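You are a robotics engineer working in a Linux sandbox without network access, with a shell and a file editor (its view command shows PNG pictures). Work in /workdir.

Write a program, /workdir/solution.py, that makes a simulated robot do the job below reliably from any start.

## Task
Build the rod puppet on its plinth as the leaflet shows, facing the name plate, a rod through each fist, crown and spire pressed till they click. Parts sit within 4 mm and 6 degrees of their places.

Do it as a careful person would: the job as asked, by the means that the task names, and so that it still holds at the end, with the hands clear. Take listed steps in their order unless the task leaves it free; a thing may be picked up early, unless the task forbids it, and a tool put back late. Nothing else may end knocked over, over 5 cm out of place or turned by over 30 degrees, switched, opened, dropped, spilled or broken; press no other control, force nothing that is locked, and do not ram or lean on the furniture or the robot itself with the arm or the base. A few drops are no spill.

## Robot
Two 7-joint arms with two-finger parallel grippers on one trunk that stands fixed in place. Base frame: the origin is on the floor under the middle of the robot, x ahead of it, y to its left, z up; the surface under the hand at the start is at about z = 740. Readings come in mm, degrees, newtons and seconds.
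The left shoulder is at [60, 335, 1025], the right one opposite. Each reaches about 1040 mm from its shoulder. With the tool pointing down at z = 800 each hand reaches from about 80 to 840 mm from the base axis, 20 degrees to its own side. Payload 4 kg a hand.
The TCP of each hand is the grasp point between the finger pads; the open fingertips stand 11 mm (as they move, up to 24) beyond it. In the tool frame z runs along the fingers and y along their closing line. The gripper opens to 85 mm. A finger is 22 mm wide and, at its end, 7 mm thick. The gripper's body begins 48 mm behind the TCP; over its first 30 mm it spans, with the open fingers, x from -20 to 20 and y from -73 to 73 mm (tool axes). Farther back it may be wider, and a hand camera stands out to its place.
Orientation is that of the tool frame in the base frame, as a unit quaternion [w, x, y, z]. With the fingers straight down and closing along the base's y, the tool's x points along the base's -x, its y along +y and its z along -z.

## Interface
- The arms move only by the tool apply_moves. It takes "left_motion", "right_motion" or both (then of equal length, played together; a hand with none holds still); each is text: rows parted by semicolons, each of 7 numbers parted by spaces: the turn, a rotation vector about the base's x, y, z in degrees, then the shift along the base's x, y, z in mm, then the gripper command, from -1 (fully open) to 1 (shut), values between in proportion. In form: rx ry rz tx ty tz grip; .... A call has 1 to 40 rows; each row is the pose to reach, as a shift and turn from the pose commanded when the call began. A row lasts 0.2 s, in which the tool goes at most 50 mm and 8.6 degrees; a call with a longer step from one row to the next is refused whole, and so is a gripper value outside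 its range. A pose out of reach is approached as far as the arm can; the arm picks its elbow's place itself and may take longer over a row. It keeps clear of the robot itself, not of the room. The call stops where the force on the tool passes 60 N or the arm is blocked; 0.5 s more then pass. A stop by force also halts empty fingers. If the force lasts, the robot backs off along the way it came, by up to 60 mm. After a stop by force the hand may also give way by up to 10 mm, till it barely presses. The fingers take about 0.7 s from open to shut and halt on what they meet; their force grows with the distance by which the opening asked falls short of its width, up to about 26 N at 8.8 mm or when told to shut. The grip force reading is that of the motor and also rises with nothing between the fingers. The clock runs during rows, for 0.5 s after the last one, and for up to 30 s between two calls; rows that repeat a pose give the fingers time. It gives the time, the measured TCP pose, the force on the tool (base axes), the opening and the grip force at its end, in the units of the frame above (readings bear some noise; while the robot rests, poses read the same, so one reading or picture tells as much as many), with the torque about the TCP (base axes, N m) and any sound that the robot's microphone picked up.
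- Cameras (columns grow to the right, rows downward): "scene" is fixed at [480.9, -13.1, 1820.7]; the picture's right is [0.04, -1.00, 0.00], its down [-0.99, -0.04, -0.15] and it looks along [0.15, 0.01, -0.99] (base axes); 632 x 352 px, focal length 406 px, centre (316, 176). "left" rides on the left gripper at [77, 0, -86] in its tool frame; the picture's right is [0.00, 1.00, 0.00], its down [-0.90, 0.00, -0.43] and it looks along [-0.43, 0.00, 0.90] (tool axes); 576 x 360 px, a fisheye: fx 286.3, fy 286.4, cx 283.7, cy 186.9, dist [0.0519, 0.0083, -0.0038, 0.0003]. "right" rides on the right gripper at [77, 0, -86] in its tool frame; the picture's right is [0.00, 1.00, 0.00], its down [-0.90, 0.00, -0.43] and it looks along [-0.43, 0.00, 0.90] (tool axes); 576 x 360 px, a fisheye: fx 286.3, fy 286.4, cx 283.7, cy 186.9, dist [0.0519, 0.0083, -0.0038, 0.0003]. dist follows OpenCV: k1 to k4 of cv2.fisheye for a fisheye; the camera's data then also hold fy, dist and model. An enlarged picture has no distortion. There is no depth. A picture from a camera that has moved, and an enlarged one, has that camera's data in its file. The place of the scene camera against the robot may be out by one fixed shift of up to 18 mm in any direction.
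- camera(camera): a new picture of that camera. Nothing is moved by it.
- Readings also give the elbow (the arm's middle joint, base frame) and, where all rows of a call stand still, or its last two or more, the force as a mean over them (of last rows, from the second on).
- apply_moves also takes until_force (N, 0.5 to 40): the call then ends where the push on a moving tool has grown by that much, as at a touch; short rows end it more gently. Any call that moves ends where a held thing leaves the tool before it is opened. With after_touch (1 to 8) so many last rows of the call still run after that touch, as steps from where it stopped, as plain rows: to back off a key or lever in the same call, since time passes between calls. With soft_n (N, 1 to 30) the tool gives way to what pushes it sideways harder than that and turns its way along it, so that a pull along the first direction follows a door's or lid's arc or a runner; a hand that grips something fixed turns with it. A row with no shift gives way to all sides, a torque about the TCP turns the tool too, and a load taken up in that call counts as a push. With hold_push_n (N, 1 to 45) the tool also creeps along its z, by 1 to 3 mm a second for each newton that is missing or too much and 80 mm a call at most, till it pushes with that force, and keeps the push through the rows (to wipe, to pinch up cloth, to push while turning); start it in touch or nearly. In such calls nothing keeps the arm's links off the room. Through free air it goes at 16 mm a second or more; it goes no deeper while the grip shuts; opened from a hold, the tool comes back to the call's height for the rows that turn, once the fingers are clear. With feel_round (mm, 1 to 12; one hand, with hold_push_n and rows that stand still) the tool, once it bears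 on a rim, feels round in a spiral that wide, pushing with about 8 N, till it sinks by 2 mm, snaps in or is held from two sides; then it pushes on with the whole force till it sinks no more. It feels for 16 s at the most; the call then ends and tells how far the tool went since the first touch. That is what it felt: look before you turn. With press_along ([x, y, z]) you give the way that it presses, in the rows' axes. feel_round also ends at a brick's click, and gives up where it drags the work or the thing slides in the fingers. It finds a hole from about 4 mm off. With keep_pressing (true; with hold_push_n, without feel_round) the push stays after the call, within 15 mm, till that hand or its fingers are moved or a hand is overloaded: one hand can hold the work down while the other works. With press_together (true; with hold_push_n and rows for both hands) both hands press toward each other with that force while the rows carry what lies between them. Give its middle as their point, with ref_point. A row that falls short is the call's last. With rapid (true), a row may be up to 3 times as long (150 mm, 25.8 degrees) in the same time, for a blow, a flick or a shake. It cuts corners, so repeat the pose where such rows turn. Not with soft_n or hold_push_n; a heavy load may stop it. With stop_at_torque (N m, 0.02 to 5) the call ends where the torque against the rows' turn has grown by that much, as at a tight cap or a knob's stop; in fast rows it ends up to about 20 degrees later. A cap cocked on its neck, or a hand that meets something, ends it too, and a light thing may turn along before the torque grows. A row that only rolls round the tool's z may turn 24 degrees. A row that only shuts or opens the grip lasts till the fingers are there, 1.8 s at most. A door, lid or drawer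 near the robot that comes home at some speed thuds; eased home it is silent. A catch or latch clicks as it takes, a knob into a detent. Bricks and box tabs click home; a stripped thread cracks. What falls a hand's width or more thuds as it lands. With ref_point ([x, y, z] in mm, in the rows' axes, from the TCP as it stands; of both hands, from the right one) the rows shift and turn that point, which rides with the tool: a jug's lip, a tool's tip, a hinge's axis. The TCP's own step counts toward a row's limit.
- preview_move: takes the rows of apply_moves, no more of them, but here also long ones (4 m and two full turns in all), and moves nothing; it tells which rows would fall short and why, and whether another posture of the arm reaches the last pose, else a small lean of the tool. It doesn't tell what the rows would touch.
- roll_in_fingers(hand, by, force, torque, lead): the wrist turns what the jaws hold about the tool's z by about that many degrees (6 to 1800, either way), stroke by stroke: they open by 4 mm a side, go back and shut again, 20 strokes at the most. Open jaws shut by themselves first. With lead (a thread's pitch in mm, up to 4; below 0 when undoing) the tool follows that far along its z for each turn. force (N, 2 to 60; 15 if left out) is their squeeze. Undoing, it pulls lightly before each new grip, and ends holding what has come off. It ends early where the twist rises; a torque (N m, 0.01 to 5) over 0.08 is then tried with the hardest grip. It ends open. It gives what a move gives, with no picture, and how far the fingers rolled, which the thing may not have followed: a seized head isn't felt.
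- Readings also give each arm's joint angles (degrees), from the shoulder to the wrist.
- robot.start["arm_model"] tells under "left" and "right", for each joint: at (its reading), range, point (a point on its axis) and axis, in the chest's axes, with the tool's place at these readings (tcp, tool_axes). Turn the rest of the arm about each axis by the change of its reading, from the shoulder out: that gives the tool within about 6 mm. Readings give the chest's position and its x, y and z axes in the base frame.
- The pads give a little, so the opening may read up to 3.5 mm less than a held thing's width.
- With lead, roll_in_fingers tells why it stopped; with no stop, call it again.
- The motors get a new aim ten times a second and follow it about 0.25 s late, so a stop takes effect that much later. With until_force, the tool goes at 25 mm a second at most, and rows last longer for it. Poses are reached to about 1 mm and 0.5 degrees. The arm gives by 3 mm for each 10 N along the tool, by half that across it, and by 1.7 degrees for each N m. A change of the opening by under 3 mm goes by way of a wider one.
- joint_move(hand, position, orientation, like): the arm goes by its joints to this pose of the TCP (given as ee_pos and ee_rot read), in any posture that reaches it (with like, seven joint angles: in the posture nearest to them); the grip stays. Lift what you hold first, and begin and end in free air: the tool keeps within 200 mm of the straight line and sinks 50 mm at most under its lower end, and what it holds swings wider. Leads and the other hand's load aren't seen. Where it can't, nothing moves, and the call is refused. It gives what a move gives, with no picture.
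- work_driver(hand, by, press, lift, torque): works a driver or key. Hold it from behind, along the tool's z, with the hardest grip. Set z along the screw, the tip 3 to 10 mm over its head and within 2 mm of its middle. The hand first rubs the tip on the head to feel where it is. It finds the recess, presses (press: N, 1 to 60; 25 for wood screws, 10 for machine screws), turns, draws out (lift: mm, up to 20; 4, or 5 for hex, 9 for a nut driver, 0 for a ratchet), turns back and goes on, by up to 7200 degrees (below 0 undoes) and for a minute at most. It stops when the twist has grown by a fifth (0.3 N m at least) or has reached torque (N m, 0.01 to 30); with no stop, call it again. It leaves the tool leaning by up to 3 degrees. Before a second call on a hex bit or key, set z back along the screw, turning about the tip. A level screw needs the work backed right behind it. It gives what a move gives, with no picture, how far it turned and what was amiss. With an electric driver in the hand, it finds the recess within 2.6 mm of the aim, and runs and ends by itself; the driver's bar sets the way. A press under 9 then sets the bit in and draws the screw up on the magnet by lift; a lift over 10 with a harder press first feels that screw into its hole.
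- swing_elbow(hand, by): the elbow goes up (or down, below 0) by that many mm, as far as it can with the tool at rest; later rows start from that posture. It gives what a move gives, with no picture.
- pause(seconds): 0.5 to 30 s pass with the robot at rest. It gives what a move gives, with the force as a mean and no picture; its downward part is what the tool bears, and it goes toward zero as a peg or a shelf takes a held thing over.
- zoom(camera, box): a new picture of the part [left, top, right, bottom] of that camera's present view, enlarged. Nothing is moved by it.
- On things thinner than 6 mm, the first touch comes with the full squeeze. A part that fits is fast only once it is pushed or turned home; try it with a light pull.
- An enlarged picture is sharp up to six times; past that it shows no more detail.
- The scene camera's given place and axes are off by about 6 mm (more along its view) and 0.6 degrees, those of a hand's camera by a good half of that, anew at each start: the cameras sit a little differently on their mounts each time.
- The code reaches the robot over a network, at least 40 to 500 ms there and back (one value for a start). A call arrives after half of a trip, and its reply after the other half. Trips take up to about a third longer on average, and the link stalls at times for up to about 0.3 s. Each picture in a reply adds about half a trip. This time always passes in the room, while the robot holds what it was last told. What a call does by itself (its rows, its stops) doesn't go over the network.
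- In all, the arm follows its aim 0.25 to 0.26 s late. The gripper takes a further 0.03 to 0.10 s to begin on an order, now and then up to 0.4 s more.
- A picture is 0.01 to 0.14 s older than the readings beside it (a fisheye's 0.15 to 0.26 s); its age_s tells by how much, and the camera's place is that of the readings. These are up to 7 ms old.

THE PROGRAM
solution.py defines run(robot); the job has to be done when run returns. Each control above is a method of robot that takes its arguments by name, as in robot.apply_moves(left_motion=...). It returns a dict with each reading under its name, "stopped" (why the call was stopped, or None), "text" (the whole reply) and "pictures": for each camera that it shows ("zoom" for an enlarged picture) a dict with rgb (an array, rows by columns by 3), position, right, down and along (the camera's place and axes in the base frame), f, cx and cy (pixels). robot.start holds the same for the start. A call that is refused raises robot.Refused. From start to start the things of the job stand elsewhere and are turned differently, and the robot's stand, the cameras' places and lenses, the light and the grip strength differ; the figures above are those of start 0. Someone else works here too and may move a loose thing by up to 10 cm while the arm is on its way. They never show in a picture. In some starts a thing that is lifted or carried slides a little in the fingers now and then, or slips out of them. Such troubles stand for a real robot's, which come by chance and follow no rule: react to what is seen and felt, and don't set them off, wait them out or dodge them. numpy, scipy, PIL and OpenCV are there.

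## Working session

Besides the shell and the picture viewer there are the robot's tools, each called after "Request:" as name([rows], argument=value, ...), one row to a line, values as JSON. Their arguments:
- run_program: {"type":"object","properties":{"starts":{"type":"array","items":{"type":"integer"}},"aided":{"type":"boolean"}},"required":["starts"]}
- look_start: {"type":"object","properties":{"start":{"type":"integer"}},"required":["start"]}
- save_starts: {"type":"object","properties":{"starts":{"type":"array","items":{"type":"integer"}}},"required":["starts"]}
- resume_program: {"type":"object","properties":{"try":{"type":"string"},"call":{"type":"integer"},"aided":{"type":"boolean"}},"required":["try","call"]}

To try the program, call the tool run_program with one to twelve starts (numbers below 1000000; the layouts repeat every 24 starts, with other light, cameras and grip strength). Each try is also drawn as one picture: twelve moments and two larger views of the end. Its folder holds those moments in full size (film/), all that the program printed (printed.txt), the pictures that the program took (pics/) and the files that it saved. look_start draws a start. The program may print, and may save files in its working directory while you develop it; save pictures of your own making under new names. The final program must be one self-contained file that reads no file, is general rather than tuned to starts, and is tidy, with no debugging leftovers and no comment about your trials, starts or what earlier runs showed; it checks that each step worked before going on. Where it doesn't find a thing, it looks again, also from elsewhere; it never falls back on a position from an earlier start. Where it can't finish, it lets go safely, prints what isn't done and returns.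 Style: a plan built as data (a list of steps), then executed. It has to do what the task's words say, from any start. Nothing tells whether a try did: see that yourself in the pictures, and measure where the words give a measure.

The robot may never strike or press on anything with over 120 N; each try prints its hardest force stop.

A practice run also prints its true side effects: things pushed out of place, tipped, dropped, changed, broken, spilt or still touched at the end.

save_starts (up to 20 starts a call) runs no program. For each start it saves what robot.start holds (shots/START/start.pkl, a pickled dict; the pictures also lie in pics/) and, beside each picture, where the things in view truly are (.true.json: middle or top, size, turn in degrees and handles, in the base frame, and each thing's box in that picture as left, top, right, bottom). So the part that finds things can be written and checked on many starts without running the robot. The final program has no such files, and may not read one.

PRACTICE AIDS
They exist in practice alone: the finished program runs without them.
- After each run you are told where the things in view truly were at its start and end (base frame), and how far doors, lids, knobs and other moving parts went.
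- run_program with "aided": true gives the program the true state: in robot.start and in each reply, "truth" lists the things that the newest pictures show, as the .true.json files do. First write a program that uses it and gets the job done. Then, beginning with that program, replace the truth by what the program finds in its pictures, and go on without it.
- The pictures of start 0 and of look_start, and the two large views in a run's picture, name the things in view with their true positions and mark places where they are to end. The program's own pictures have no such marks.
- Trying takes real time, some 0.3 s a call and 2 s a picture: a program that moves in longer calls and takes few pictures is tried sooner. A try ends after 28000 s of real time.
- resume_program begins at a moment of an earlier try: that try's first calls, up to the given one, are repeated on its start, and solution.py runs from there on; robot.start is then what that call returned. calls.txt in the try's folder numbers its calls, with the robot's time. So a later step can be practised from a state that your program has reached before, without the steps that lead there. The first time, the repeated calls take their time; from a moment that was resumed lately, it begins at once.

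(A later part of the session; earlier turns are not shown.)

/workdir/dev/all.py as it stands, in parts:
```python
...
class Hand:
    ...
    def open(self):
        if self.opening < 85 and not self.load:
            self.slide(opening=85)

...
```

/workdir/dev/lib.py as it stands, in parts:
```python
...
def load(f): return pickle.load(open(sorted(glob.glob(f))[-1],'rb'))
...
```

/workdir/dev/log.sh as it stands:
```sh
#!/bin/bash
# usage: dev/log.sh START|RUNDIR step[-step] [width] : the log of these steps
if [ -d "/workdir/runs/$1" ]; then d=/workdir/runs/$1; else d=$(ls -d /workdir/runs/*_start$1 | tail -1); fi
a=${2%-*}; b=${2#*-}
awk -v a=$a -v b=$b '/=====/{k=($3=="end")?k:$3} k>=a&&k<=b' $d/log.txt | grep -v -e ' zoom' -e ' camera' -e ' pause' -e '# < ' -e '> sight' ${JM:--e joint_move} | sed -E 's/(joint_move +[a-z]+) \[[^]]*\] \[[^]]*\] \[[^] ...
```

```bash
cd /workdir && dev/log.sh 033_start1025 12-14 150 | grep -E "^(>|!!|grasp|=====|look [0-9]+: head)" | head -64; python3 - <<'E'
import pickle,glob
for f in sorted(glob.glob('runs/033_start1028/looks/*'))[-16:]:
    d=pickle.load(open(f,'rb'));print(f[-7:],[(t['name'][-5:],t['centre'][2],t['foot_top_z'],t['tilt']) for t in d['truth'] if t['name'][-5:] in(' head','crown','spire')])
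E
```

```text
===== 12 head call 926 sim 1529 real 1727 cpu 169 mem 443
> pickings head
> watch right
look 75: head m=0.74 L=583 d=[1.7 0.3 0 ] r=[0.1 -0.2 -3.5] E=[0.9 0.4 0.1] yaw-3 tilt 0/0
grasp at [-0 -1 48] z=[0 0.26 -0.97] y=[1 -0 0] w=39.2; world z=[0.25 0.06 -0.97]
> grip left head
> hand_over left
look 76: head m=0.58 L=522 d=[0.6 -1 -0.2] r=[1.8 2.7 2.6] E=[0.2 -0.1 -1.5] yaw+1 tilt 62/63
grasp at [0 0 -15] z=[-0 -0 1] y=[-0.5 0.87 0 ] w=20.0; world z=[0.19 0.86 0.47]
> grip right head
> hand_over right
look 77: head m=0.67 L=495 d=[-0.1 1.1 0.2] r=[-1.3 0.7 -0.9] E=[1.1 0.5 -0.3] yaw0 tilt 81/81
grasp at [0 2 48] z=[-0 -0.5 -0.87] y=[1 -0 0] w=39.2; world z=[-0.18 -0.94 0.3 ]
> grip left head
> fit_part head left
> watch right
> enter head left centre rod
look 78: head m=0.72 L=919 d=[0.3 -0.3 -0.5] r=[0.2 1.1 0.6] E=[0 0.3 -0.4] yaw+2 tilt 1/0
look 79: head m=0.69 L=851 d=[-0 -0.3 0.2] r=[-0.2 -0.4 0.5] E=[-1.2 -0.4 0.3] yaw+3 tilt 0/1
> settle head left
> check head
look 80: head m=0.81 L=941 d=[-0 0.3 -0.7] r=[0.4 -0.1 0.9] E=[-1.4 0.3 -0.9] yaw+3 tilt 0/0
===== 13 crown call 1016 sim 1686 real 1967 cpu 188 mem 443
> pickings crown
> watch right
grasp at [-2 2 24] z=[0.59 -0.63 -0.5 ] y=[-0.73 -0.69 0 ] w=41.7; world z=[0.54 -0.68 -0.5 ]
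> grip left crown
> fit_part crown left
> watch right
> enter crown left head
look 82: head m=0.79 L=836 d=[-0.2 0.8 1.5] r=[-0.1 0.2 -2.3] E=[-1.6 1.2 -0.8] yaw+1 tilt 0/0
look 83: head m=0.80 L=769 d=[0.3 0.8 1.2] r=[-0.1 0 0.6] E=[-1.8 1.7 -0.4] yaw+1 tilt 0/0
> settle crown left
> press crown left
> check crown
look 84: head m=0.76 L=615 d=[1.3 -0.6 0.6] r=[-0.9 0.6 -2.3] E=[-0.9 0.7 -0.5] yaw+0 tilt 1/0
===== 14 spire call 1060 sim 1760 real 2093 cpu 195 mem 479
> pickings spire
> watch left
grasp at [2 4 28] z=[-0.13 -0.23 -0.97] y=[-0.87 0.48 0 ] w=18.0; world z=[-0.1 0.24 -0.97]
> grip right spire
> fit_part spire right
> watch left
> enter spire right crown
> settle spire right
> press spire right
> check spire
> inspect
look 89: head m=0.69 L=1047 d=[-2.6 -1.7 0.5] r=[0.7 1 2.5] E=[1.1 0.7 1.5] yaw+3 tilt 2/0
===== 14 spire call 1125 sim 1861 real 2281 cpu 209 mem 479
> adjust head
!! adjust NoWay the left hand finds no clear way
> adjust head
!! adjust NoWay the left hand finds no clear way
> recover
> adjust head
!! adjust NoWay the left hand finds no clear way
> adjust head
!! adjust NoWay the left hand finds no clear way
> recover
> adjust head
!! adjust NoWay the left hand finds no clear way
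> adjust head
!! adjust NoWay the left hand finds no clear way
070.pkl [(' head', 793.0, [760.0, 826.0], 0), ('crown', 760.0, [740.0, 779.0], 0), ('spire', 756.0, [740.0, 772.0], 0)]
071.pkl [(' head', 793.0, [760.0, 826.0], 0), ('crown', 760.0, [740.0, 779.0], 0), ('spire', 756.0, [740.0, 772.0], 0)]
072.pkl [(' head', 1039.0, [1006.0, 1072.0], 0), ('crown', 760.0, [740.0, 779.0], 0), ('spire', 756.0, [740.0, 772.0], 0)]
073.pkl [(' head', 1014.0, [980.0, 1047.0], 1), ('crown', 760.0, [740.0, 779.0], 0), ('spire', 756.0, [740.0, 772.0], 0)]
074.pkl [(' head', 983.0, [950.0, 1016.0], 0), ('crown', 760.0, [740.0, 779.0], 0), ('spire', 756.0, [740.0, 772.0], 0)]
075.pkl [(' head', 983.0, [950.0, 1016.0], 0), ('crown', 760.0, [740.0, 779.0], 0), ('spire', 756.0, [740.0, 772.0], 0)]
076.pkl [(' head', 983.0, [950.0, 1016.0], 0), ('crown', 1073.0, [1053.0, 1092.0], 1), ('spire', 756.0, [740.0, 772.0], 0)]
077.pkl [(' head', 983.0, [950.0, 1016.0], 0), ('crown', 1047.0, [1028.0, 1067.0], 0), ('spire', 756.0, [740.0, 772.0], 0)]
078.pkl [(' head', 983.0, [950.0, 1016.0], 0), ('crown', 1025.0, [1006.0, 1045.0], 0), ('spire', 756.0, [740.0, 772.0], 0)]
079.pkl [(' head', 983.0, [950.0, 1016.0], 0), ('crown', 1025.0, [1006.0, 1045.0], 0), ('spire', 756.0, [740.0, 772.0], 0)]
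080.pkl [(' head', 983.0, [950.0, 1016.0], 0), ('crown', 1025.0, [1006.0, 1045.0], 0), ('spire', 1099.0, [1083.0, 1116.0], 1)]
081.pkl [(' head', 983.0, [950.0, 1016.0], 0), ('crown', 1025.0, [1006.0, 1045.0], 0), ('spire', 1073.0, [1057.0, 1089.0], 0)]
082.pkl [(' head', 983.0, [950.0, 1016.0], 0), ('crown', 1025.0, [1006.0, 1045.0], 0), ('spire', 1052.0, [1036.0, 1068.0], 0)]
083.pkl [(' head', 983.0, [950.0, 1016.0], 0), ('crown', 1025.0, [1006.0, 1045.0], 0), ('spire', 1052.0, [1036.0, 1068.0], 0)]
084.pkl [(' head', 983.0, [950.0, 1016.0], 0), ('crown', 1025.0, [1006.0, 1045.0], 0), ('spire', 1052.0, [1036.0, 1068.0], 0)]
085.pkl [(' head', 983.0, [950.0, 1016.0], 0), ('crown', 1027.0, [1007.0, 1046.0], 0), ('spire', 1053.0, [1037.0, 1069.0], 0)]
```

```bash
cd /workdir; cat dev/dev.json; cat src/95_work.py
```

```text
{"attempts":7,"twist":8}

# -------------------------------------------------------------------------------------------- work

HOVER, CLOSE, NEAR, ENTRY = 38.0, 12.0, 5.0, 6.0
MOST_HANDOVERS, ATTEMPTS = 3, 9
TOUCH, CLICK_FORCES = 4.0, (12, 20, 30)
WELL, HOPELESS = (2.2, 3.5), 30
SIGHTLINES = heading(np.arange(-120, 121, 20)[:, None], [-15, -30, -45, -60]).reshape(-1, 3)
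GLANCES = (0, -27, 27)
MEETING_SPOTS = np.array([(540, 0, 1060), (520, 110, 1000), (520, -110, 1000), (560, 0, 1150)])
TRAY_MOVES = np.array(list(itertools.product((0, -25, -50, -75, -100, -125, 25), (0, -30, 30, -60, 60),
                                             (0, -14, 14, -28, 28))))
RIDERS = {CENTRE_ROD: (TORSO, COLLAR), TORSO: (WING,)}
TAPS = [(0, 0, 0), (0, 0, 0), (1.4, 0, 0), (-1.4, 0, 0), (0, 1.4, 0), (0, -1.4, 0)]


def in_hand(hand, scale=1.0):
    """How far a load may sit otherwise in the fingers than it is thought to."""
    arm = hand.load.centre - hand.tool[:3, 3]
    return scale * spread([2.5, 1.2, 2.5], np.array([4, 5, 4]) * min(1, 60 / (norm(arm) + 1)), hand.tool[:3, :3], arm)


def leverage(tools):
    """What it costs that these grasps lie off a tenon's axis, where a push on it tilts it."""
    return norm(place(tools, 14 * Z)[:, :2], axis=-1) / 10


def likeness(a, b):
    """How nearly two lines of sight agree, in space or as seen from above."""
    return max(abs(unit(a) @ unit(b)), abs(unit(a[:2]) @ unit(b[:2])))


def offset(shape, T, seat):
    """How far a part at this pose is from a seat, in mm and degrees."""
    turn = angle(T[:3, 2], seat[:3, 2]) if shape.round else gap(T, seat)[1]
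    return norm(place(T, shape.centre) - place(seat, shape.centre)), turn


@dataclass
class Offer:
    """The grasps by which a hand can take a part; for each its ways there, their costs and the cost of going on."""
    hand: Hand
    part: Body
    tools: np.ndarray
    widths: np.ndarray
    ways: np.ndarray
    costs: np.ndarray
    onward: np.ndarray

    @property
    def totals(self):
        return self.costs + self.onward[:, None]


class Builder:
    """Carries out the steps of the plan."""

    def __init__(self, robot):
        self.setbacks = Trouble, robot.Refused, ValueError
        self.scene = Scene(robot, [Body(step.name, step.shape) for step in PLAN])
        self.hands, self.plinth = self.scene.hands, self.scene.plinth
        self.bodies = {body.name: body for body in self.scene.things}
        self.rng = np.random.default_rng(0)
        self.troubles, self.doubts, self.tray_homes, self.clicked = {Lost}, 0, {}, set()

    def seat(self, step):
        return self.plinth.pose @ step.seat

    def others(self, *bodies):
        return [b for b in self.scene.known if b not in bodies]

    @property
    def seen_well(self):
        """The match that will do: the less the oftener the present step has gone wrong."""
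        return max(SEEN_WELL - 0.05 * self.doubts, FOUND)

    def varied(self, costs):
        """The costs, shaken the more the oftener the present step has gone wrong."""
        return costs + min(self.doubts, 3) * self.rng.random(np.shape(costs))

    # Choosing hands and grasps

    def placings(self, step, hand, tools, widths, least=1):
        """The ways to fit a part by these grasps with the least room given, and their costs."""
        ways, costs = place_ways(hand, step.shape, self.seat(step), step.rise + HOVER, tools, widths,
                                 self.others(self.bodies[step.name]), least)
        return ways, costs + step.tenon * leverage(tools)[:, None]

    def placings_as_held(self, step, hand):
        return [v[0] for v in self.placings(step, hand, inv(hand.hold)[None], [hand.width], 0)]

    def takings(self, step, hand, handovers):
        """The best grasps by which a hand could fit a part, or pass it on for so many more handovers:
        tool poses, openings and costs."""
        tools, widths, costs = grasps(step.shape)
        if not handovers:
            costs = costs + self.placings(step, hand, tools, widths)[1].min(1)
        turns = spins(step.shape)[::3]
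        rows = shortlist(tools, costs, 60 // min(len(turns), 4), 2.2 if handovers else 1)
        tools, widths, costs = tools[rows], widths[rows], costs[rows]
        if handovers:
            costs = costs + passing_costs(tools, widths, *self.takings(step, hand.other, handovers - 1))
        rows = np.repeat(np.flatnonzero(np.isfinite(costs)), len(turns))
        return np.tile(turns, (len(rows) // len(turns), 1, 1)) @ tools[rows], widths[rows], costs[rows]

    def lift(self, step, part):
        """How far a part has to be raised to come free."""
        return max(LIFT, step.rise + HOVER) if norm((part.pose - self.seat(step))[:2, 3]) < 10 else LIFT

    def pickings(self, step, parts=None):
        """The offer of a hand and one of the parts with which a step goes best."""
        parts, offers = parts or [p for p in self.scene.loose if p.shape is step.shape], []
        if not parts:
            raise Lost(f"the {step.name} wasn't found")
        for part, hand in itertools.product(parts, self.hands):
            tools, widths, own = grasps_for(part)
            ways, costs = pick_ways(hand, part, self.lift(step, part), tools, widths, self.scene.known)
            costs += self.varied(own)[:, None]
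            if len(rows := shortlist(tools, costs.min(1), 500, 0.4)):
                onward = self.placings(step, hand, tools[rows], widths[rows])[1].min(1)
                offers.append(Offer(hand, part, tools[rows], widths[rows], ways[rows], costs[rows], onward))
        for handovers, hand in itertools.product(range(MOST_HANDOVERS), self.hands):
            best = min([offer.totals.min() for offer in offers], default=0)
            least = (handovers + 1) * (HANDOVER_COST + 3) + 4 * handovers
            hopeful = [offer for offer in offers if offer.hand is hand and offer.costs.min() + least < best]
            takings = hopeful and self.takings(step, hand.other, handovers)
            for offer in hopeful:
                rows = shortlist(offer.tools, offer.costs.min(1), 30)
                passing = passing_costs(offer.tools[rows], offer.widths[rows], *takings)
                offer.onward[rows] = np.minimum(offer.onward[rows], passing)
        if not any(np.isfinite(offer.totals).any() for offer in offers):
            raise NoWay(f"no hand can pick up the {step.name}")
        return min(offers, key=lambda offer: offer.totals.min())

    # The second hand as an eye

    @staticmethod
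    def best_way(hand, ways, costs):
        """The number of the way that a hand would take, and its spheres along it."""
        for best, _, spheres in hand.choices(ways, costs, MARGIN):
            return best, spheres
        raise NoWay(f"the {hand.side} hand finds no clear way")

    def watch(self, hand, sights, spheres, rival=None):
        """Puts a hand clear of the other's spheres along its way, where its camera has a good view of
        some bodies, each given with a point that matters.  It looks across the view of a rival eye,
        or else across its own present one."""
        focus = np.mean([point for _, point in sights], 0)
        busy = swept(spheres, 45)
        solids = self.others(hand.other.load, *(body for body, _ in sights))
        now, patches = hand.camera.pose, []
        known_sight, weight = (focus - now[:3, 3], 7) if rival is None else (focus - rival, 3.5)
        for body, point in sights:
            points, normals = place(body.pose, body.shape.surface[0][:1500]), body.shape.surface[1][:1500]
            near = np.argsort(norm(points - point, axis=1))[:300:5]
            patches.append((points[near], normals[near] @ body.pose[:3, :3].T))

        def blindness(eye):
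            if rival is None and angle(focus - eye, known_sight) < 32:
                return np.inf
            cost = weight * likeness(focus - eye, known_sight)
            for points, normals in patches:
                facing = np.sum(normals * unit(eye - points), 1) > 0.2
                cost += 6 * np.mean(np.r_[hidden((points + 3 * normals)[facing], eye, solids, spheres[0]), 1])
            crossing = max((focus - eye)[1] * hand.chain.outward, 0)
            return cost + abs(angle(eye - focus, Z) - 60) / 25 + max(norm(focus - eye), 300) / 250 + crossing / 150

        poses = hand.viewpoints(focus, SIGHTLINES, [250, 330, 430], GLANCES).reshape(-1, 12 * len(GLANCES), 4, 4)
        poses = poses[hand.reaches(poses.reshape(-1, 1, 4, 4)).reshape(len(poses), -1).any(1)]
        costs = self.varied([blindness(eye) for eye in (poses[:, 0] @ hand.camera.mount)[:, :3, 3]])
        poses, costs = poses.reshape(-1, 4, 4), np.add.outer(costs, np.tile(np.abs(GLANCES) / 50, 12)).ravel()
        if (angle(focus - now[:3, 3], now[:3, :3] @ rot(X * 14) @ Z) < 25 and apart(hand.spheres(), busy) > 0
                and not self.doubts):
            poses, costs = np.concatenate([poses, hand.tool[None]]), np.r_[costs, blindness(now[:3, 3]) - 1.5]
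        hand.open()
        try:
            self.scene.go(hand, poses[:, None], costs, 15, busy)
        except NoWay:
            hand.park(busy)

    # Taking hold

    def grip(self, hand, part, grasp, width):
        """From a little way back, closes the fingers on a part."""
        way, missed = backed(part.pose @ grasp, [40, 20, 8, 0]), Trouble if part is hand.other.load else Lost
        if finger_room(way[None], width + FINGER_PLAY, self.others(part))[0] < -1:
            raise Trouble(f"the fingers have no room at the {part.name}")
        hand.slide(way[0], width + FINGER_PLAY, step=12, settle=3)
        hand.slide(way[2], step=4, settle=0, until_force=5)
        for _ in range(4):
            stopped = hand.slide(shifted(way[3], -hand.lag), step=2, until_force=5)["stopped"]
            if stopped or gap(hand.tool, way[3])[0] < 1.2:
                break
        if gap(hand.tool, way[3])[0] > 3:
            hand.slide(way[0], step=8)
            raise missed(f"the fingers met something on their way to the {part.name}")
        hand.slide(opening=0)
        if not max(width - 5, EMPTY) < hand.width < width + 1.6:
            hand.slide(opening=max(width, hand.width) + FINGER_PLAY, settle=3)
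            hand.slide(way[0], step=8)
            raise missed(f"the fingers didn't close on the {part.name}")
        hand.load, hand.hold, hand.clicked = part, inv(hand.tool) @ part.pose, False

    def approach(self, hand, thing, ways, widths, costs):
        """Goes the cheapest of the ways to a thing and looks at it from close by.  Gives the grasp and its width."""
        ways, widths, costs = ways.reshape(-1, 3, 4, 4), np.repeat(widths, costs.size // len(widths)), costs.ravel()
        hand.open()
        best, spheres = self.best_way(hand, ways, costs)
        site = ways[best, 1, :3, 3]
        self.watch(hand.other, [(thing, site)], spheres, (ways[best, 0] @ hand.camera.mount)[:3, 3])
        near = [b for b in self.scene.loose if norm((b.centre - site)[:2]) < 230]
        if near and not self.doubts:
            for body in self.scene.missed(self.scene.pictures(extent(*near)), near):
                raise Lost(f"the {body.name} isn't where it was")
        best = self.scene.go(hand, ways, costs)
        grasp, views = inv(thing.pose) @ ways[best, 1], self.scene.pictures(extent(thing, margin=12))
        if (self.scene.locate({thing: spread([2.5, 2.5, 1.5], [2, 2, 3])}, views)[thing].match < self.seen_well
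                or self.scene.missed(views, [thing])):
            raise Lost(f"the {thing.name} isn't where it was")
        if thing in self.scene.loose:
            ground(thing)
        return grasp, widths[best]

    def pick(self, step, parts=None):
        """Picks up a part for the step, and tells which hand has it."""
        try:
            offer = self.pickings(step, parts)
        except NoWay:
            self.make_room(step)
            offer = self.pickings(step, parts)
        hand, part = offer.hand, self.bodies[step.name]
        part.pose, offer.part.pose = offer.part.pose, part.pose
        lift = self.lift(step, part)
        self.grip(hand, part, *self.approach(hand, part, offer.ways, offer.widths, offer.totals))
        hand.slide(shifted(hand.aim, lift * Z), step=6)
        return hand

    # Sliding a tray

    def make_room(self, step):
        """Slides a tray as little as will let a hand get at a part that stands on it or lies by it."""
        offers = []
        for part, tray in itertools.product(self.scene.loose, self.scene.trays):
            if part.shape is not step.shape or tray.pose is None or tray.distance(part.centre) > 70:
                continue
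            tools, widths, own = grasps_for(part)
            room = finger_room(backed(part.pose @ tools, [0]), widths, [])
            rows = shortlist(tools, np.where((room > 1) | step.shape.round, own, np.inf), 90)
            tools, widths = tools[rows], widths[rows]
            onward = {hand: own[rows] + self.placings(step, hand, tools, widths)[1].min(1, initial=2 * HANDOVER_COST)
                      for hand in self.hands}
            cargo = [tray, *self.scene.riders(tray)]
            for x, y, turn in TRAY_MOVES[1:]:
                move = shifted(turned(np.eye(4), Z * turn, tray.centre), [x, y, 0])
                cost = math.hypot(x, y) / 25 + abs(turn) / 14
                if cost + 4 < min((offer[0] for offer in offers), default=np.inf) and self.slides_freely(cargo, move):
                    after = {b: Body(b.name, b.shape, move @ b.pose) if b in cargo else b for b in self.scene.known}
                    costs = [pick_ways(hand, after[part], LIFT, tools, widths, after.values())[1].min(1) + onward[hand]
                             for hand in self.hands]
                    cost += self.varied(np.min(costs))
                    offers += [(cost, tray, move @ tray.pose)] * bool(np.isfinite(cost))
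        for _, tray, target in sorted(offers, key=lambda offer: offer[0])[:6]:
            with contextlib.suppress(NoWay):
                self.tray_homes.setdefault(tray, tray.pose)
                return self.slide_tray(tray, target)
        raise Lost(f"no hand can get at the {step.name}")

    def slides_freely(self, cargo, move):
        """Whether a tray and what it carries stay on the table and come no nearer than 8 mm to anything."""
        points, tray = np.vstack([place(body.pose, body.shape.cloud) for body in cargo]), cargo[0].pose
        way = place(between(tray, move @ tray, [0, 0.25, 0.5, 0.75, 1]) @ inv(tray), points)
        rooms = (clearance(way, [body], 8.0, False) for body in self.others(*cargo))
        return (Evidence([], [], self.scene.table).overhang(way[-1]).max() < 0
                and all(room[1:].min() >= room[0] for room in rooms))

    def slide_tray(self, tray, target):
        """Slides a tray by one of its posts to this pose."""
        cargo, (tools, widths, own) = [tray, *self.scene.riders(tray)], grasps(tray.shape)
        there, back = (np.stack([backed(T, [BACK_OFF])[:, 0], T, U], 1)
< truncated lines 282-442 >
...ep, hand):
        """The hand's spheres as they are now, with its load seated, and drawn back from there."""
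        down = Z * (self.seat(step) - hand.load.pose)[2, 3]
        return moved(pose([0 * Z, down, down - BACK_OFF * hand.tool[:3, 2]]), hand.spheres(loaded=False))

    def line_up(self, step, hand, mate, twice):
        """Brings the load's tip close over the place where it enters the mate."""
        for scale, height in ((1, CLOSE), (0.6, NEAR), (0.4, NEAR), (0.4, NEAR)):
            views, doubt = self.sight(step, hand, mate, scale)
            wanted = self.entry(step, mate) @ pose(height * Z)
            miss, turn = place(wanted, step.tip) - place(hand.load.pose, step.tip), gap(wanted, hand.load.pose)[1]
            if norm(miss[:2]) < 2 + doubt and abs(miss[2]) < 15 and turn < 2.5:
                break
            if turn > 6 and np.isinf(self.placings_as_held(step, hand)[1].min()):
                raise Trouble(f"the {step.name} has turned in the fingers")
            hand.carry(wanted, step=3, until_force=step.touch)
            views = ()
        gate = place(self.entry(step, mate), step.tip)
        one_sided = mate.shape is FOREARM and likeness(*(gate - h.camera.pose[:3, 3] for h in self.hands)) > 0.7
        for again in (twice or one_sided, False):
            if again or doubt > (0.27 if step.tenon else 0.45):
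                with contextlib.suppress(NoWay):
                    self.watch(hand.other, [(hand.load, gate), (mate, gate)], self.way_on(step, hand))
                views, doubt = self.sight(step, hand, mate, 0.7, views)
                doubt *= 0.7
        hand.carry(self.entry(step, mate) @ pose(NEAR * Z), step=2, until_force=step.touch)

    def lower(self, hand, target, step, idle, slack, force):
        """Lowers the load to a pose, giving way to what pushes it aside.  Tells whether it came within
        the slack of it, and by how much it gave way."""
        give = np.zeros(3)
        for _ in range(6):
            stopped = hand.carry(shifted(target, give), step=step, until_force=force)["stopped"]
            if not stopped or hand.load.pose[2, 3] - target[2, 3] < slack:
                return True, give
            hand.rest()
            side = (hand.force - idle) * [1, 1, 0]
            if norm(side) < 2.2 or norm(give) > 4:
                break
            give = give + unit(side) * np.clip(0.2 * norm(side), 0.6, 1.5)
            hand.slide(shifted(hand.aim, 0.5 * Z + unit(side) * 0.6), step=1)
            step = min(step, 2)
        return False, give

    def enter(self, step, hand, mate):
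        """Gets the load's tip into the mate; gives the force on the free hand and how far it was led aside."""
        for attempt, tap in enumerate(np.array(TAPS)):
            self.line_up(step, hand, mate, attempt == 1)
            entry = shifted(self.entry(step, mate), tap)
            hand.carry(entry @ pose(2 * Z), step=1, until_force=step.touch)
            hand.rest()
            idle, depth = hand.force, 4 if step.clicks else ENTRY
            done, give = self.lower(hand, entry @ pose(-depth * Z), 0.55, idle, 1.3, step.touch)
            if done and (step.tenon or mate.shape is FOREARM):
                self.sight(step, hand, mate, 1)
                entry = self.entry(step, mate)
                sunk = place(hand.load.pose, step.tip) - place(entry, step.tip)
                done, give = sunk[2] < -3 and norm(sunk[:2]) < 3.5, sunk * [1, 1, 0] - tap
            if done:
                return idle, tap + give
            hand.carry(entry @ pose(NEAR * Z), step=2)
        raise Trouble(f"the {step.name} doesn't go into the {mate.name}")

    def press(self, step, hand, goal):
        """Presses the load home till it clicks."""
        for force in CLICK_FORCES:
            if not hand.clicked:
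                hand.carry(shifted(goal, -(3 + 0.8 * force) * Z), step=0.9, until_force=force)
                hand.slide(pose(hand.tool[:3, 3] + 2 * Z, hand.aim[:3, :3]), step=2)
        if hand.clicked:
            self.clicked.add(step.name)

    def settle(self, step, hand, goal, idle):
        """Takes the load the last of its way; where it sticks, looks, sets it straight and pushes harder."""
        if step.clicks:
            return self.press(step, hand, goal)
        for force in (step.touch, 5, 8):
            beyond = 2 if step.tenon else 4
            self.lower(hand, shifted(goal, -beyond * Z), 0.7, idle, beyond + 1.5, force)
            if (hand.load.pose - goal)[2, 3] > 1.5:
                self.sight(step, hand, self.bodies[step.mate], 1)
                goal = self.goal(step, self.bodies[step.mate])
            if (rise := (hand.load.pose - goal)[2, 3]) <= 1.5:
                return
            hand.carry(shifted(goal, rise * Z), step=1, until_force=force)
        if rise > 12:
            raise Trouble(f"the {step.name} sticks above its seat")

    def insert(self, step, hand):
        """Lowers the load from over its seat, through all its mates, until it rests."""
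        heights = [rise + CLOSE for rise in step.through.values()][1:] + [0]
        for name, height in zip(step.through, heights):
            mate = self.bodies[name]
            idle, give = self.enter(step, hand, mate)
            goal = shifted(self.goal(step, mate), give * (name == "plinth" or step.tenon or step.clicks))
            if (hand.load.pose - goal)[2, 3] > height + 12:
                through, give = self.lower(hand, shifted(goal, (height or 7) * Z), 4, idle, 5, step.touch)
                if height and not through:
                    raise Trouble(f"the {step.name} sticks in the {name}")
                goal = shifted(goal, give)
        self.settle(step, hand, goal, idle)

    def fit_part(self, step, hand):
        """Carries the load to the puppet, fits it and lets go."""
        part = hand.load
        ways, costs = self.placings_as_held(step, hand)
        best, spheres = self.best_way(hand, ways, costs := self.varied(costs))
        there = Body(part.name, part.shape, ways[best, 0] @ hand.hold)
        sights = [(there, place(there.pose, step.tip))]
        for name, rise in step.through.items():
            sights.append((self.bodies[name], place(self.seat(step), step.tip + rise * Z)))
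        own_eye = (ways[best, 0] @ hand.camera.mount)[:3, 3]
        self.watch(hand.other, sights, spheres[:, :len(hand.spheres(loaded=False))], own_eye)
        top = ways[self.scene.go(hand, ways, costs), 0, 2, 3]
        try:
            self.insert(step, hand)
        except Trouble:
            up = shifted(hand.aim, Z * max(top - hand.aim[2, 3], 0))
            if not hand.load or hand.slide(up, step=5, until_force=10)["stopped"]:
                hand.let_go(20)
            raise
        hand.let_go()

    # Checking

    def near_seat(self, step, part):
        return np.all(np.less(offset(step.shape, part.pose, self.seat(step)), (12, 25)))

    def placed(self, step):
        """Whether a part for the step stands in its mate; if so, it becomes the step's part."""
        part = self.bodies[step.name]
        for found in self.scene.loose:
            if found.shape is step.shape and self.near_seat(step, found):
                part.pose, found.pose = found.pose, part.pose
                return True
        return False

    def sits(self, step, height=4.0, turn=6.0):
        """Whether a part that stands in its mate is far enough down and turned rightly."""
        T = self.bodies[step.name].pose
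        return (T is not None and self.bodies[step.mate].pose is not None and (T - self.rest(step))[2, 3] < height
                and (step.shape.round or abs(rotvec(T[:3, :3] @ self.seat(step)[:3, :3].T)[2]) < turn))

    def home(self, step, *limits):
        return self.sits(step, *limits) and (step.name in self.clicked or not step.clicks)

    def check(self, step):
        """Looks whether the part that was let go stands in its mate."""
        part, mate = self.bodies[step.name], self.bodies[next(iter(step.through))]
        views = self.scene.pictures(extent(part, mate, self.plinth), extent(part, margin=20))
        fits = self.scene.locate({part: spread([1.5, 1.5, 2], 2.5), **self.anchors(mate)}, views)
        if fits[mate].match < FOUND and fits[mate].length > 150:
            raise Lost(f"the {mate.name} doesn't stand in its place")
        if fits[part].match < self.seen_well or not self.near_seat(step, part):
            raise Lost(f"the {step.name} doesn't stand in its place")

    def adjust(self, step):
        """Takes hold of a part where it stands, turns it straight and pushes it home."""
        part, (tools, widths, own) = self.bodies[step.name], grasps(step.shape)
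        offers = {hand: pick_ways(hand, part, 0, tools, widths, self.scene.known) for hand in self.hands}
        own = self.varied(own + step.tenon * leverage(tools))[:, None]
        hand = min(offers, key=lambda h: np.min(offers[h][1] + own))
        ways, costs = offers[hand]
        grasp, width = self.approach(hand, part, ways, widths, costs + own)
        if self.home(step, *WELL):
            return
        self.grip(hand, part, grasp, width)
        try:
            hand.rest()
            idle, T = hand.force, part.pose
            turn = 0 if step.shape.round else rotvec(self.seat(step)[:3, :3] @ T[:3, :3].T)[2]
            hand.carry(T := turned(T, Z * turn, T[:3, 3]), step=1, until_force=6)
            self.settle(step, hand, shifted(T, Z * min((self.rest(step) - T)[2, 3], 0)), idle)
        finally:
            hand.let_go()
        self.check(step)

    def inspect(self):
        """Measures the whole puppet from all the sides that the hands can get to, and forgets the
        parts that aren't there.  The centre rod is hidden by then."""
        views, built = [], self.scene.built
        for azimuth, elevation in ((-55, -25), (-5, -35)):
            for hand in self.hands:
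                views += self.scene.visit(hand, place(self.plinth.pose, 150 * Z), azimuth, elevation, extent(*built),
                                          extent(self.plinth, *built), distance=330)
        spreads = {body: spread([1.5, 1.5, 0.7], [1.5, 1.5, 3]) for body in built if body.shape is not CENTRE_ROD}
        fits = self.scene.locate({self.plinth: self.anchor(self.plinth), **spreads}, views)
        for body in self.scene.unless_bearing([b for b in spreads if fits[b].match < FOUND and fits[b].length > 300]):
            body.pose = None

    # Going through the plan

    def free_seat(self, step):
        """Sees to it that the step's mates are there, and draws out a hand rod that would be in its way."""
        if not set(step.through) <= {body.name for body in (self.plinth, *self.scene.built) if body.pose is not None}:
            raise Lost(f"the {step.mate} isn't ready for the {step.name}")
        for later in PLAN:
            part = self.bodies[later.name]
            if later.covers(step) and (part in self.scene.built or self.placed(later)):
                if later.shape is not HAND_ROD:
                    raise NoWay(f"the {later.name} covers the seat of the {step.name}")
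                self.scene.built = [body for body in self.scene.built if body is not part]
                self.set_down(self.pick(later, [part]))
                raise Lost(f"the {later.name} had to come out again")

    def attempt(self, step):
        if not self.placed(step) or self.doubts == 3 and not self.sits(step):
            holder = next((hand for hand in self.hands if hand.load), None)
            if holder and holder.load.name != step.name:
                raise Stuck(f"the {holder.load.name} has to wait")
            self.free_seat(step)
            self.fit_part(step, self.relay(step, holder or self.pick(step)))
            self.check(step)
        for _ in range(2):
            if not self.home(step, *WELL):
                with contextlib.suppress(NoWay):
                    self.adjust(step)
        if not self.sits(step) or not self.home(step) and self.doubts < 2:
            raise Trouble(f"the {step.name} isn't home")

    def recover(self, due):
        """Gets ready for a new attempt after the troubles that there have been."""
        if NoWay in self.troubles:
            self.scene.park_both()
        for hand in self.hands:
            if hand.load and (Stuck in self.troubles or self.doubts == 6):
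                self.set_down(hand)
                self.troubles.add(Lost)
            hand.open()
        if Lost in self.troubles:
            self.scene.survey([(step.shape, step.seat) for step in due])
        self.troubles.clear()

    def carry_out(self, goal):
        """Does a step, and again any earlier one whose part comes off meanwhile.  After a trouble it
        looks again and tries another way."""
        steps, failures = PLAN[:PLAN.index(goal) + 1], Counter()
        while due := [step for step in steps if self.bodies[step.name] not in self.scene.built]:
            step, self.doubts = due[0], failures[due[0].name]
            if self.doubts == ATTEMPTS:
                raise Trouble(f"the {step.name} couldn't be fitted")
            try:
                if self.troubles:
                    self.recover(due)
                else:
                    self.attempt(step)
                    self.scene.built.append(self.bodies[step.name])
            except self.setbacks as trouble:
                print(f"{step.name}: {trouble}")
                self.troubles.add(type(trouble))
                failures[step.name] += 1
        self.doubts = 0
        try:
            self.put_trays_back()
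        except self.setbacks as trouble:
            self.troubles.add(type(trouble))

    def finish(self):
        """Looks the puppet over, and does those steps again whose parts have moved since."""
        self.inspect()
        self.scene.built = [body for body in self.scene.built if self.sits(STEPS[body.name], 3, 4.5)]
        self.carry_out(PLAN[-1])

    def undone(self):
        return [step.name for step in PLAN if self.bodies[step.name] not in self.scene.built or not self.home(step)]

    def stand_clear(self):
        """Lays down what is still held, puts the trays back and takes both hands away."""
        for hand in self.hands * 3:
            with contextlib.suppress(*self.setbacks):
                if hand.load:
                    self.set_down(hand)
        with contextlib.suppress(*self.setbacks):
            self.put_trays_back()
        for hand in self.hands * 2:
            with contextlib.suppress(*self.setbacks):
                hand.park()


def run(robot):
    builder = Builder(robot)
    try:
        for step in PLAN:
            builder.carry_out(step)
        builder.finish()
    except builder.setbacks as trouble:
        print(f"Stopped, as {trouble}.")
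    finally:
        builder.stand_clear()
    undone = builder.undone()
    print("Not done: " + ", ".join(undone) if undone else "The puppet is built.")
```

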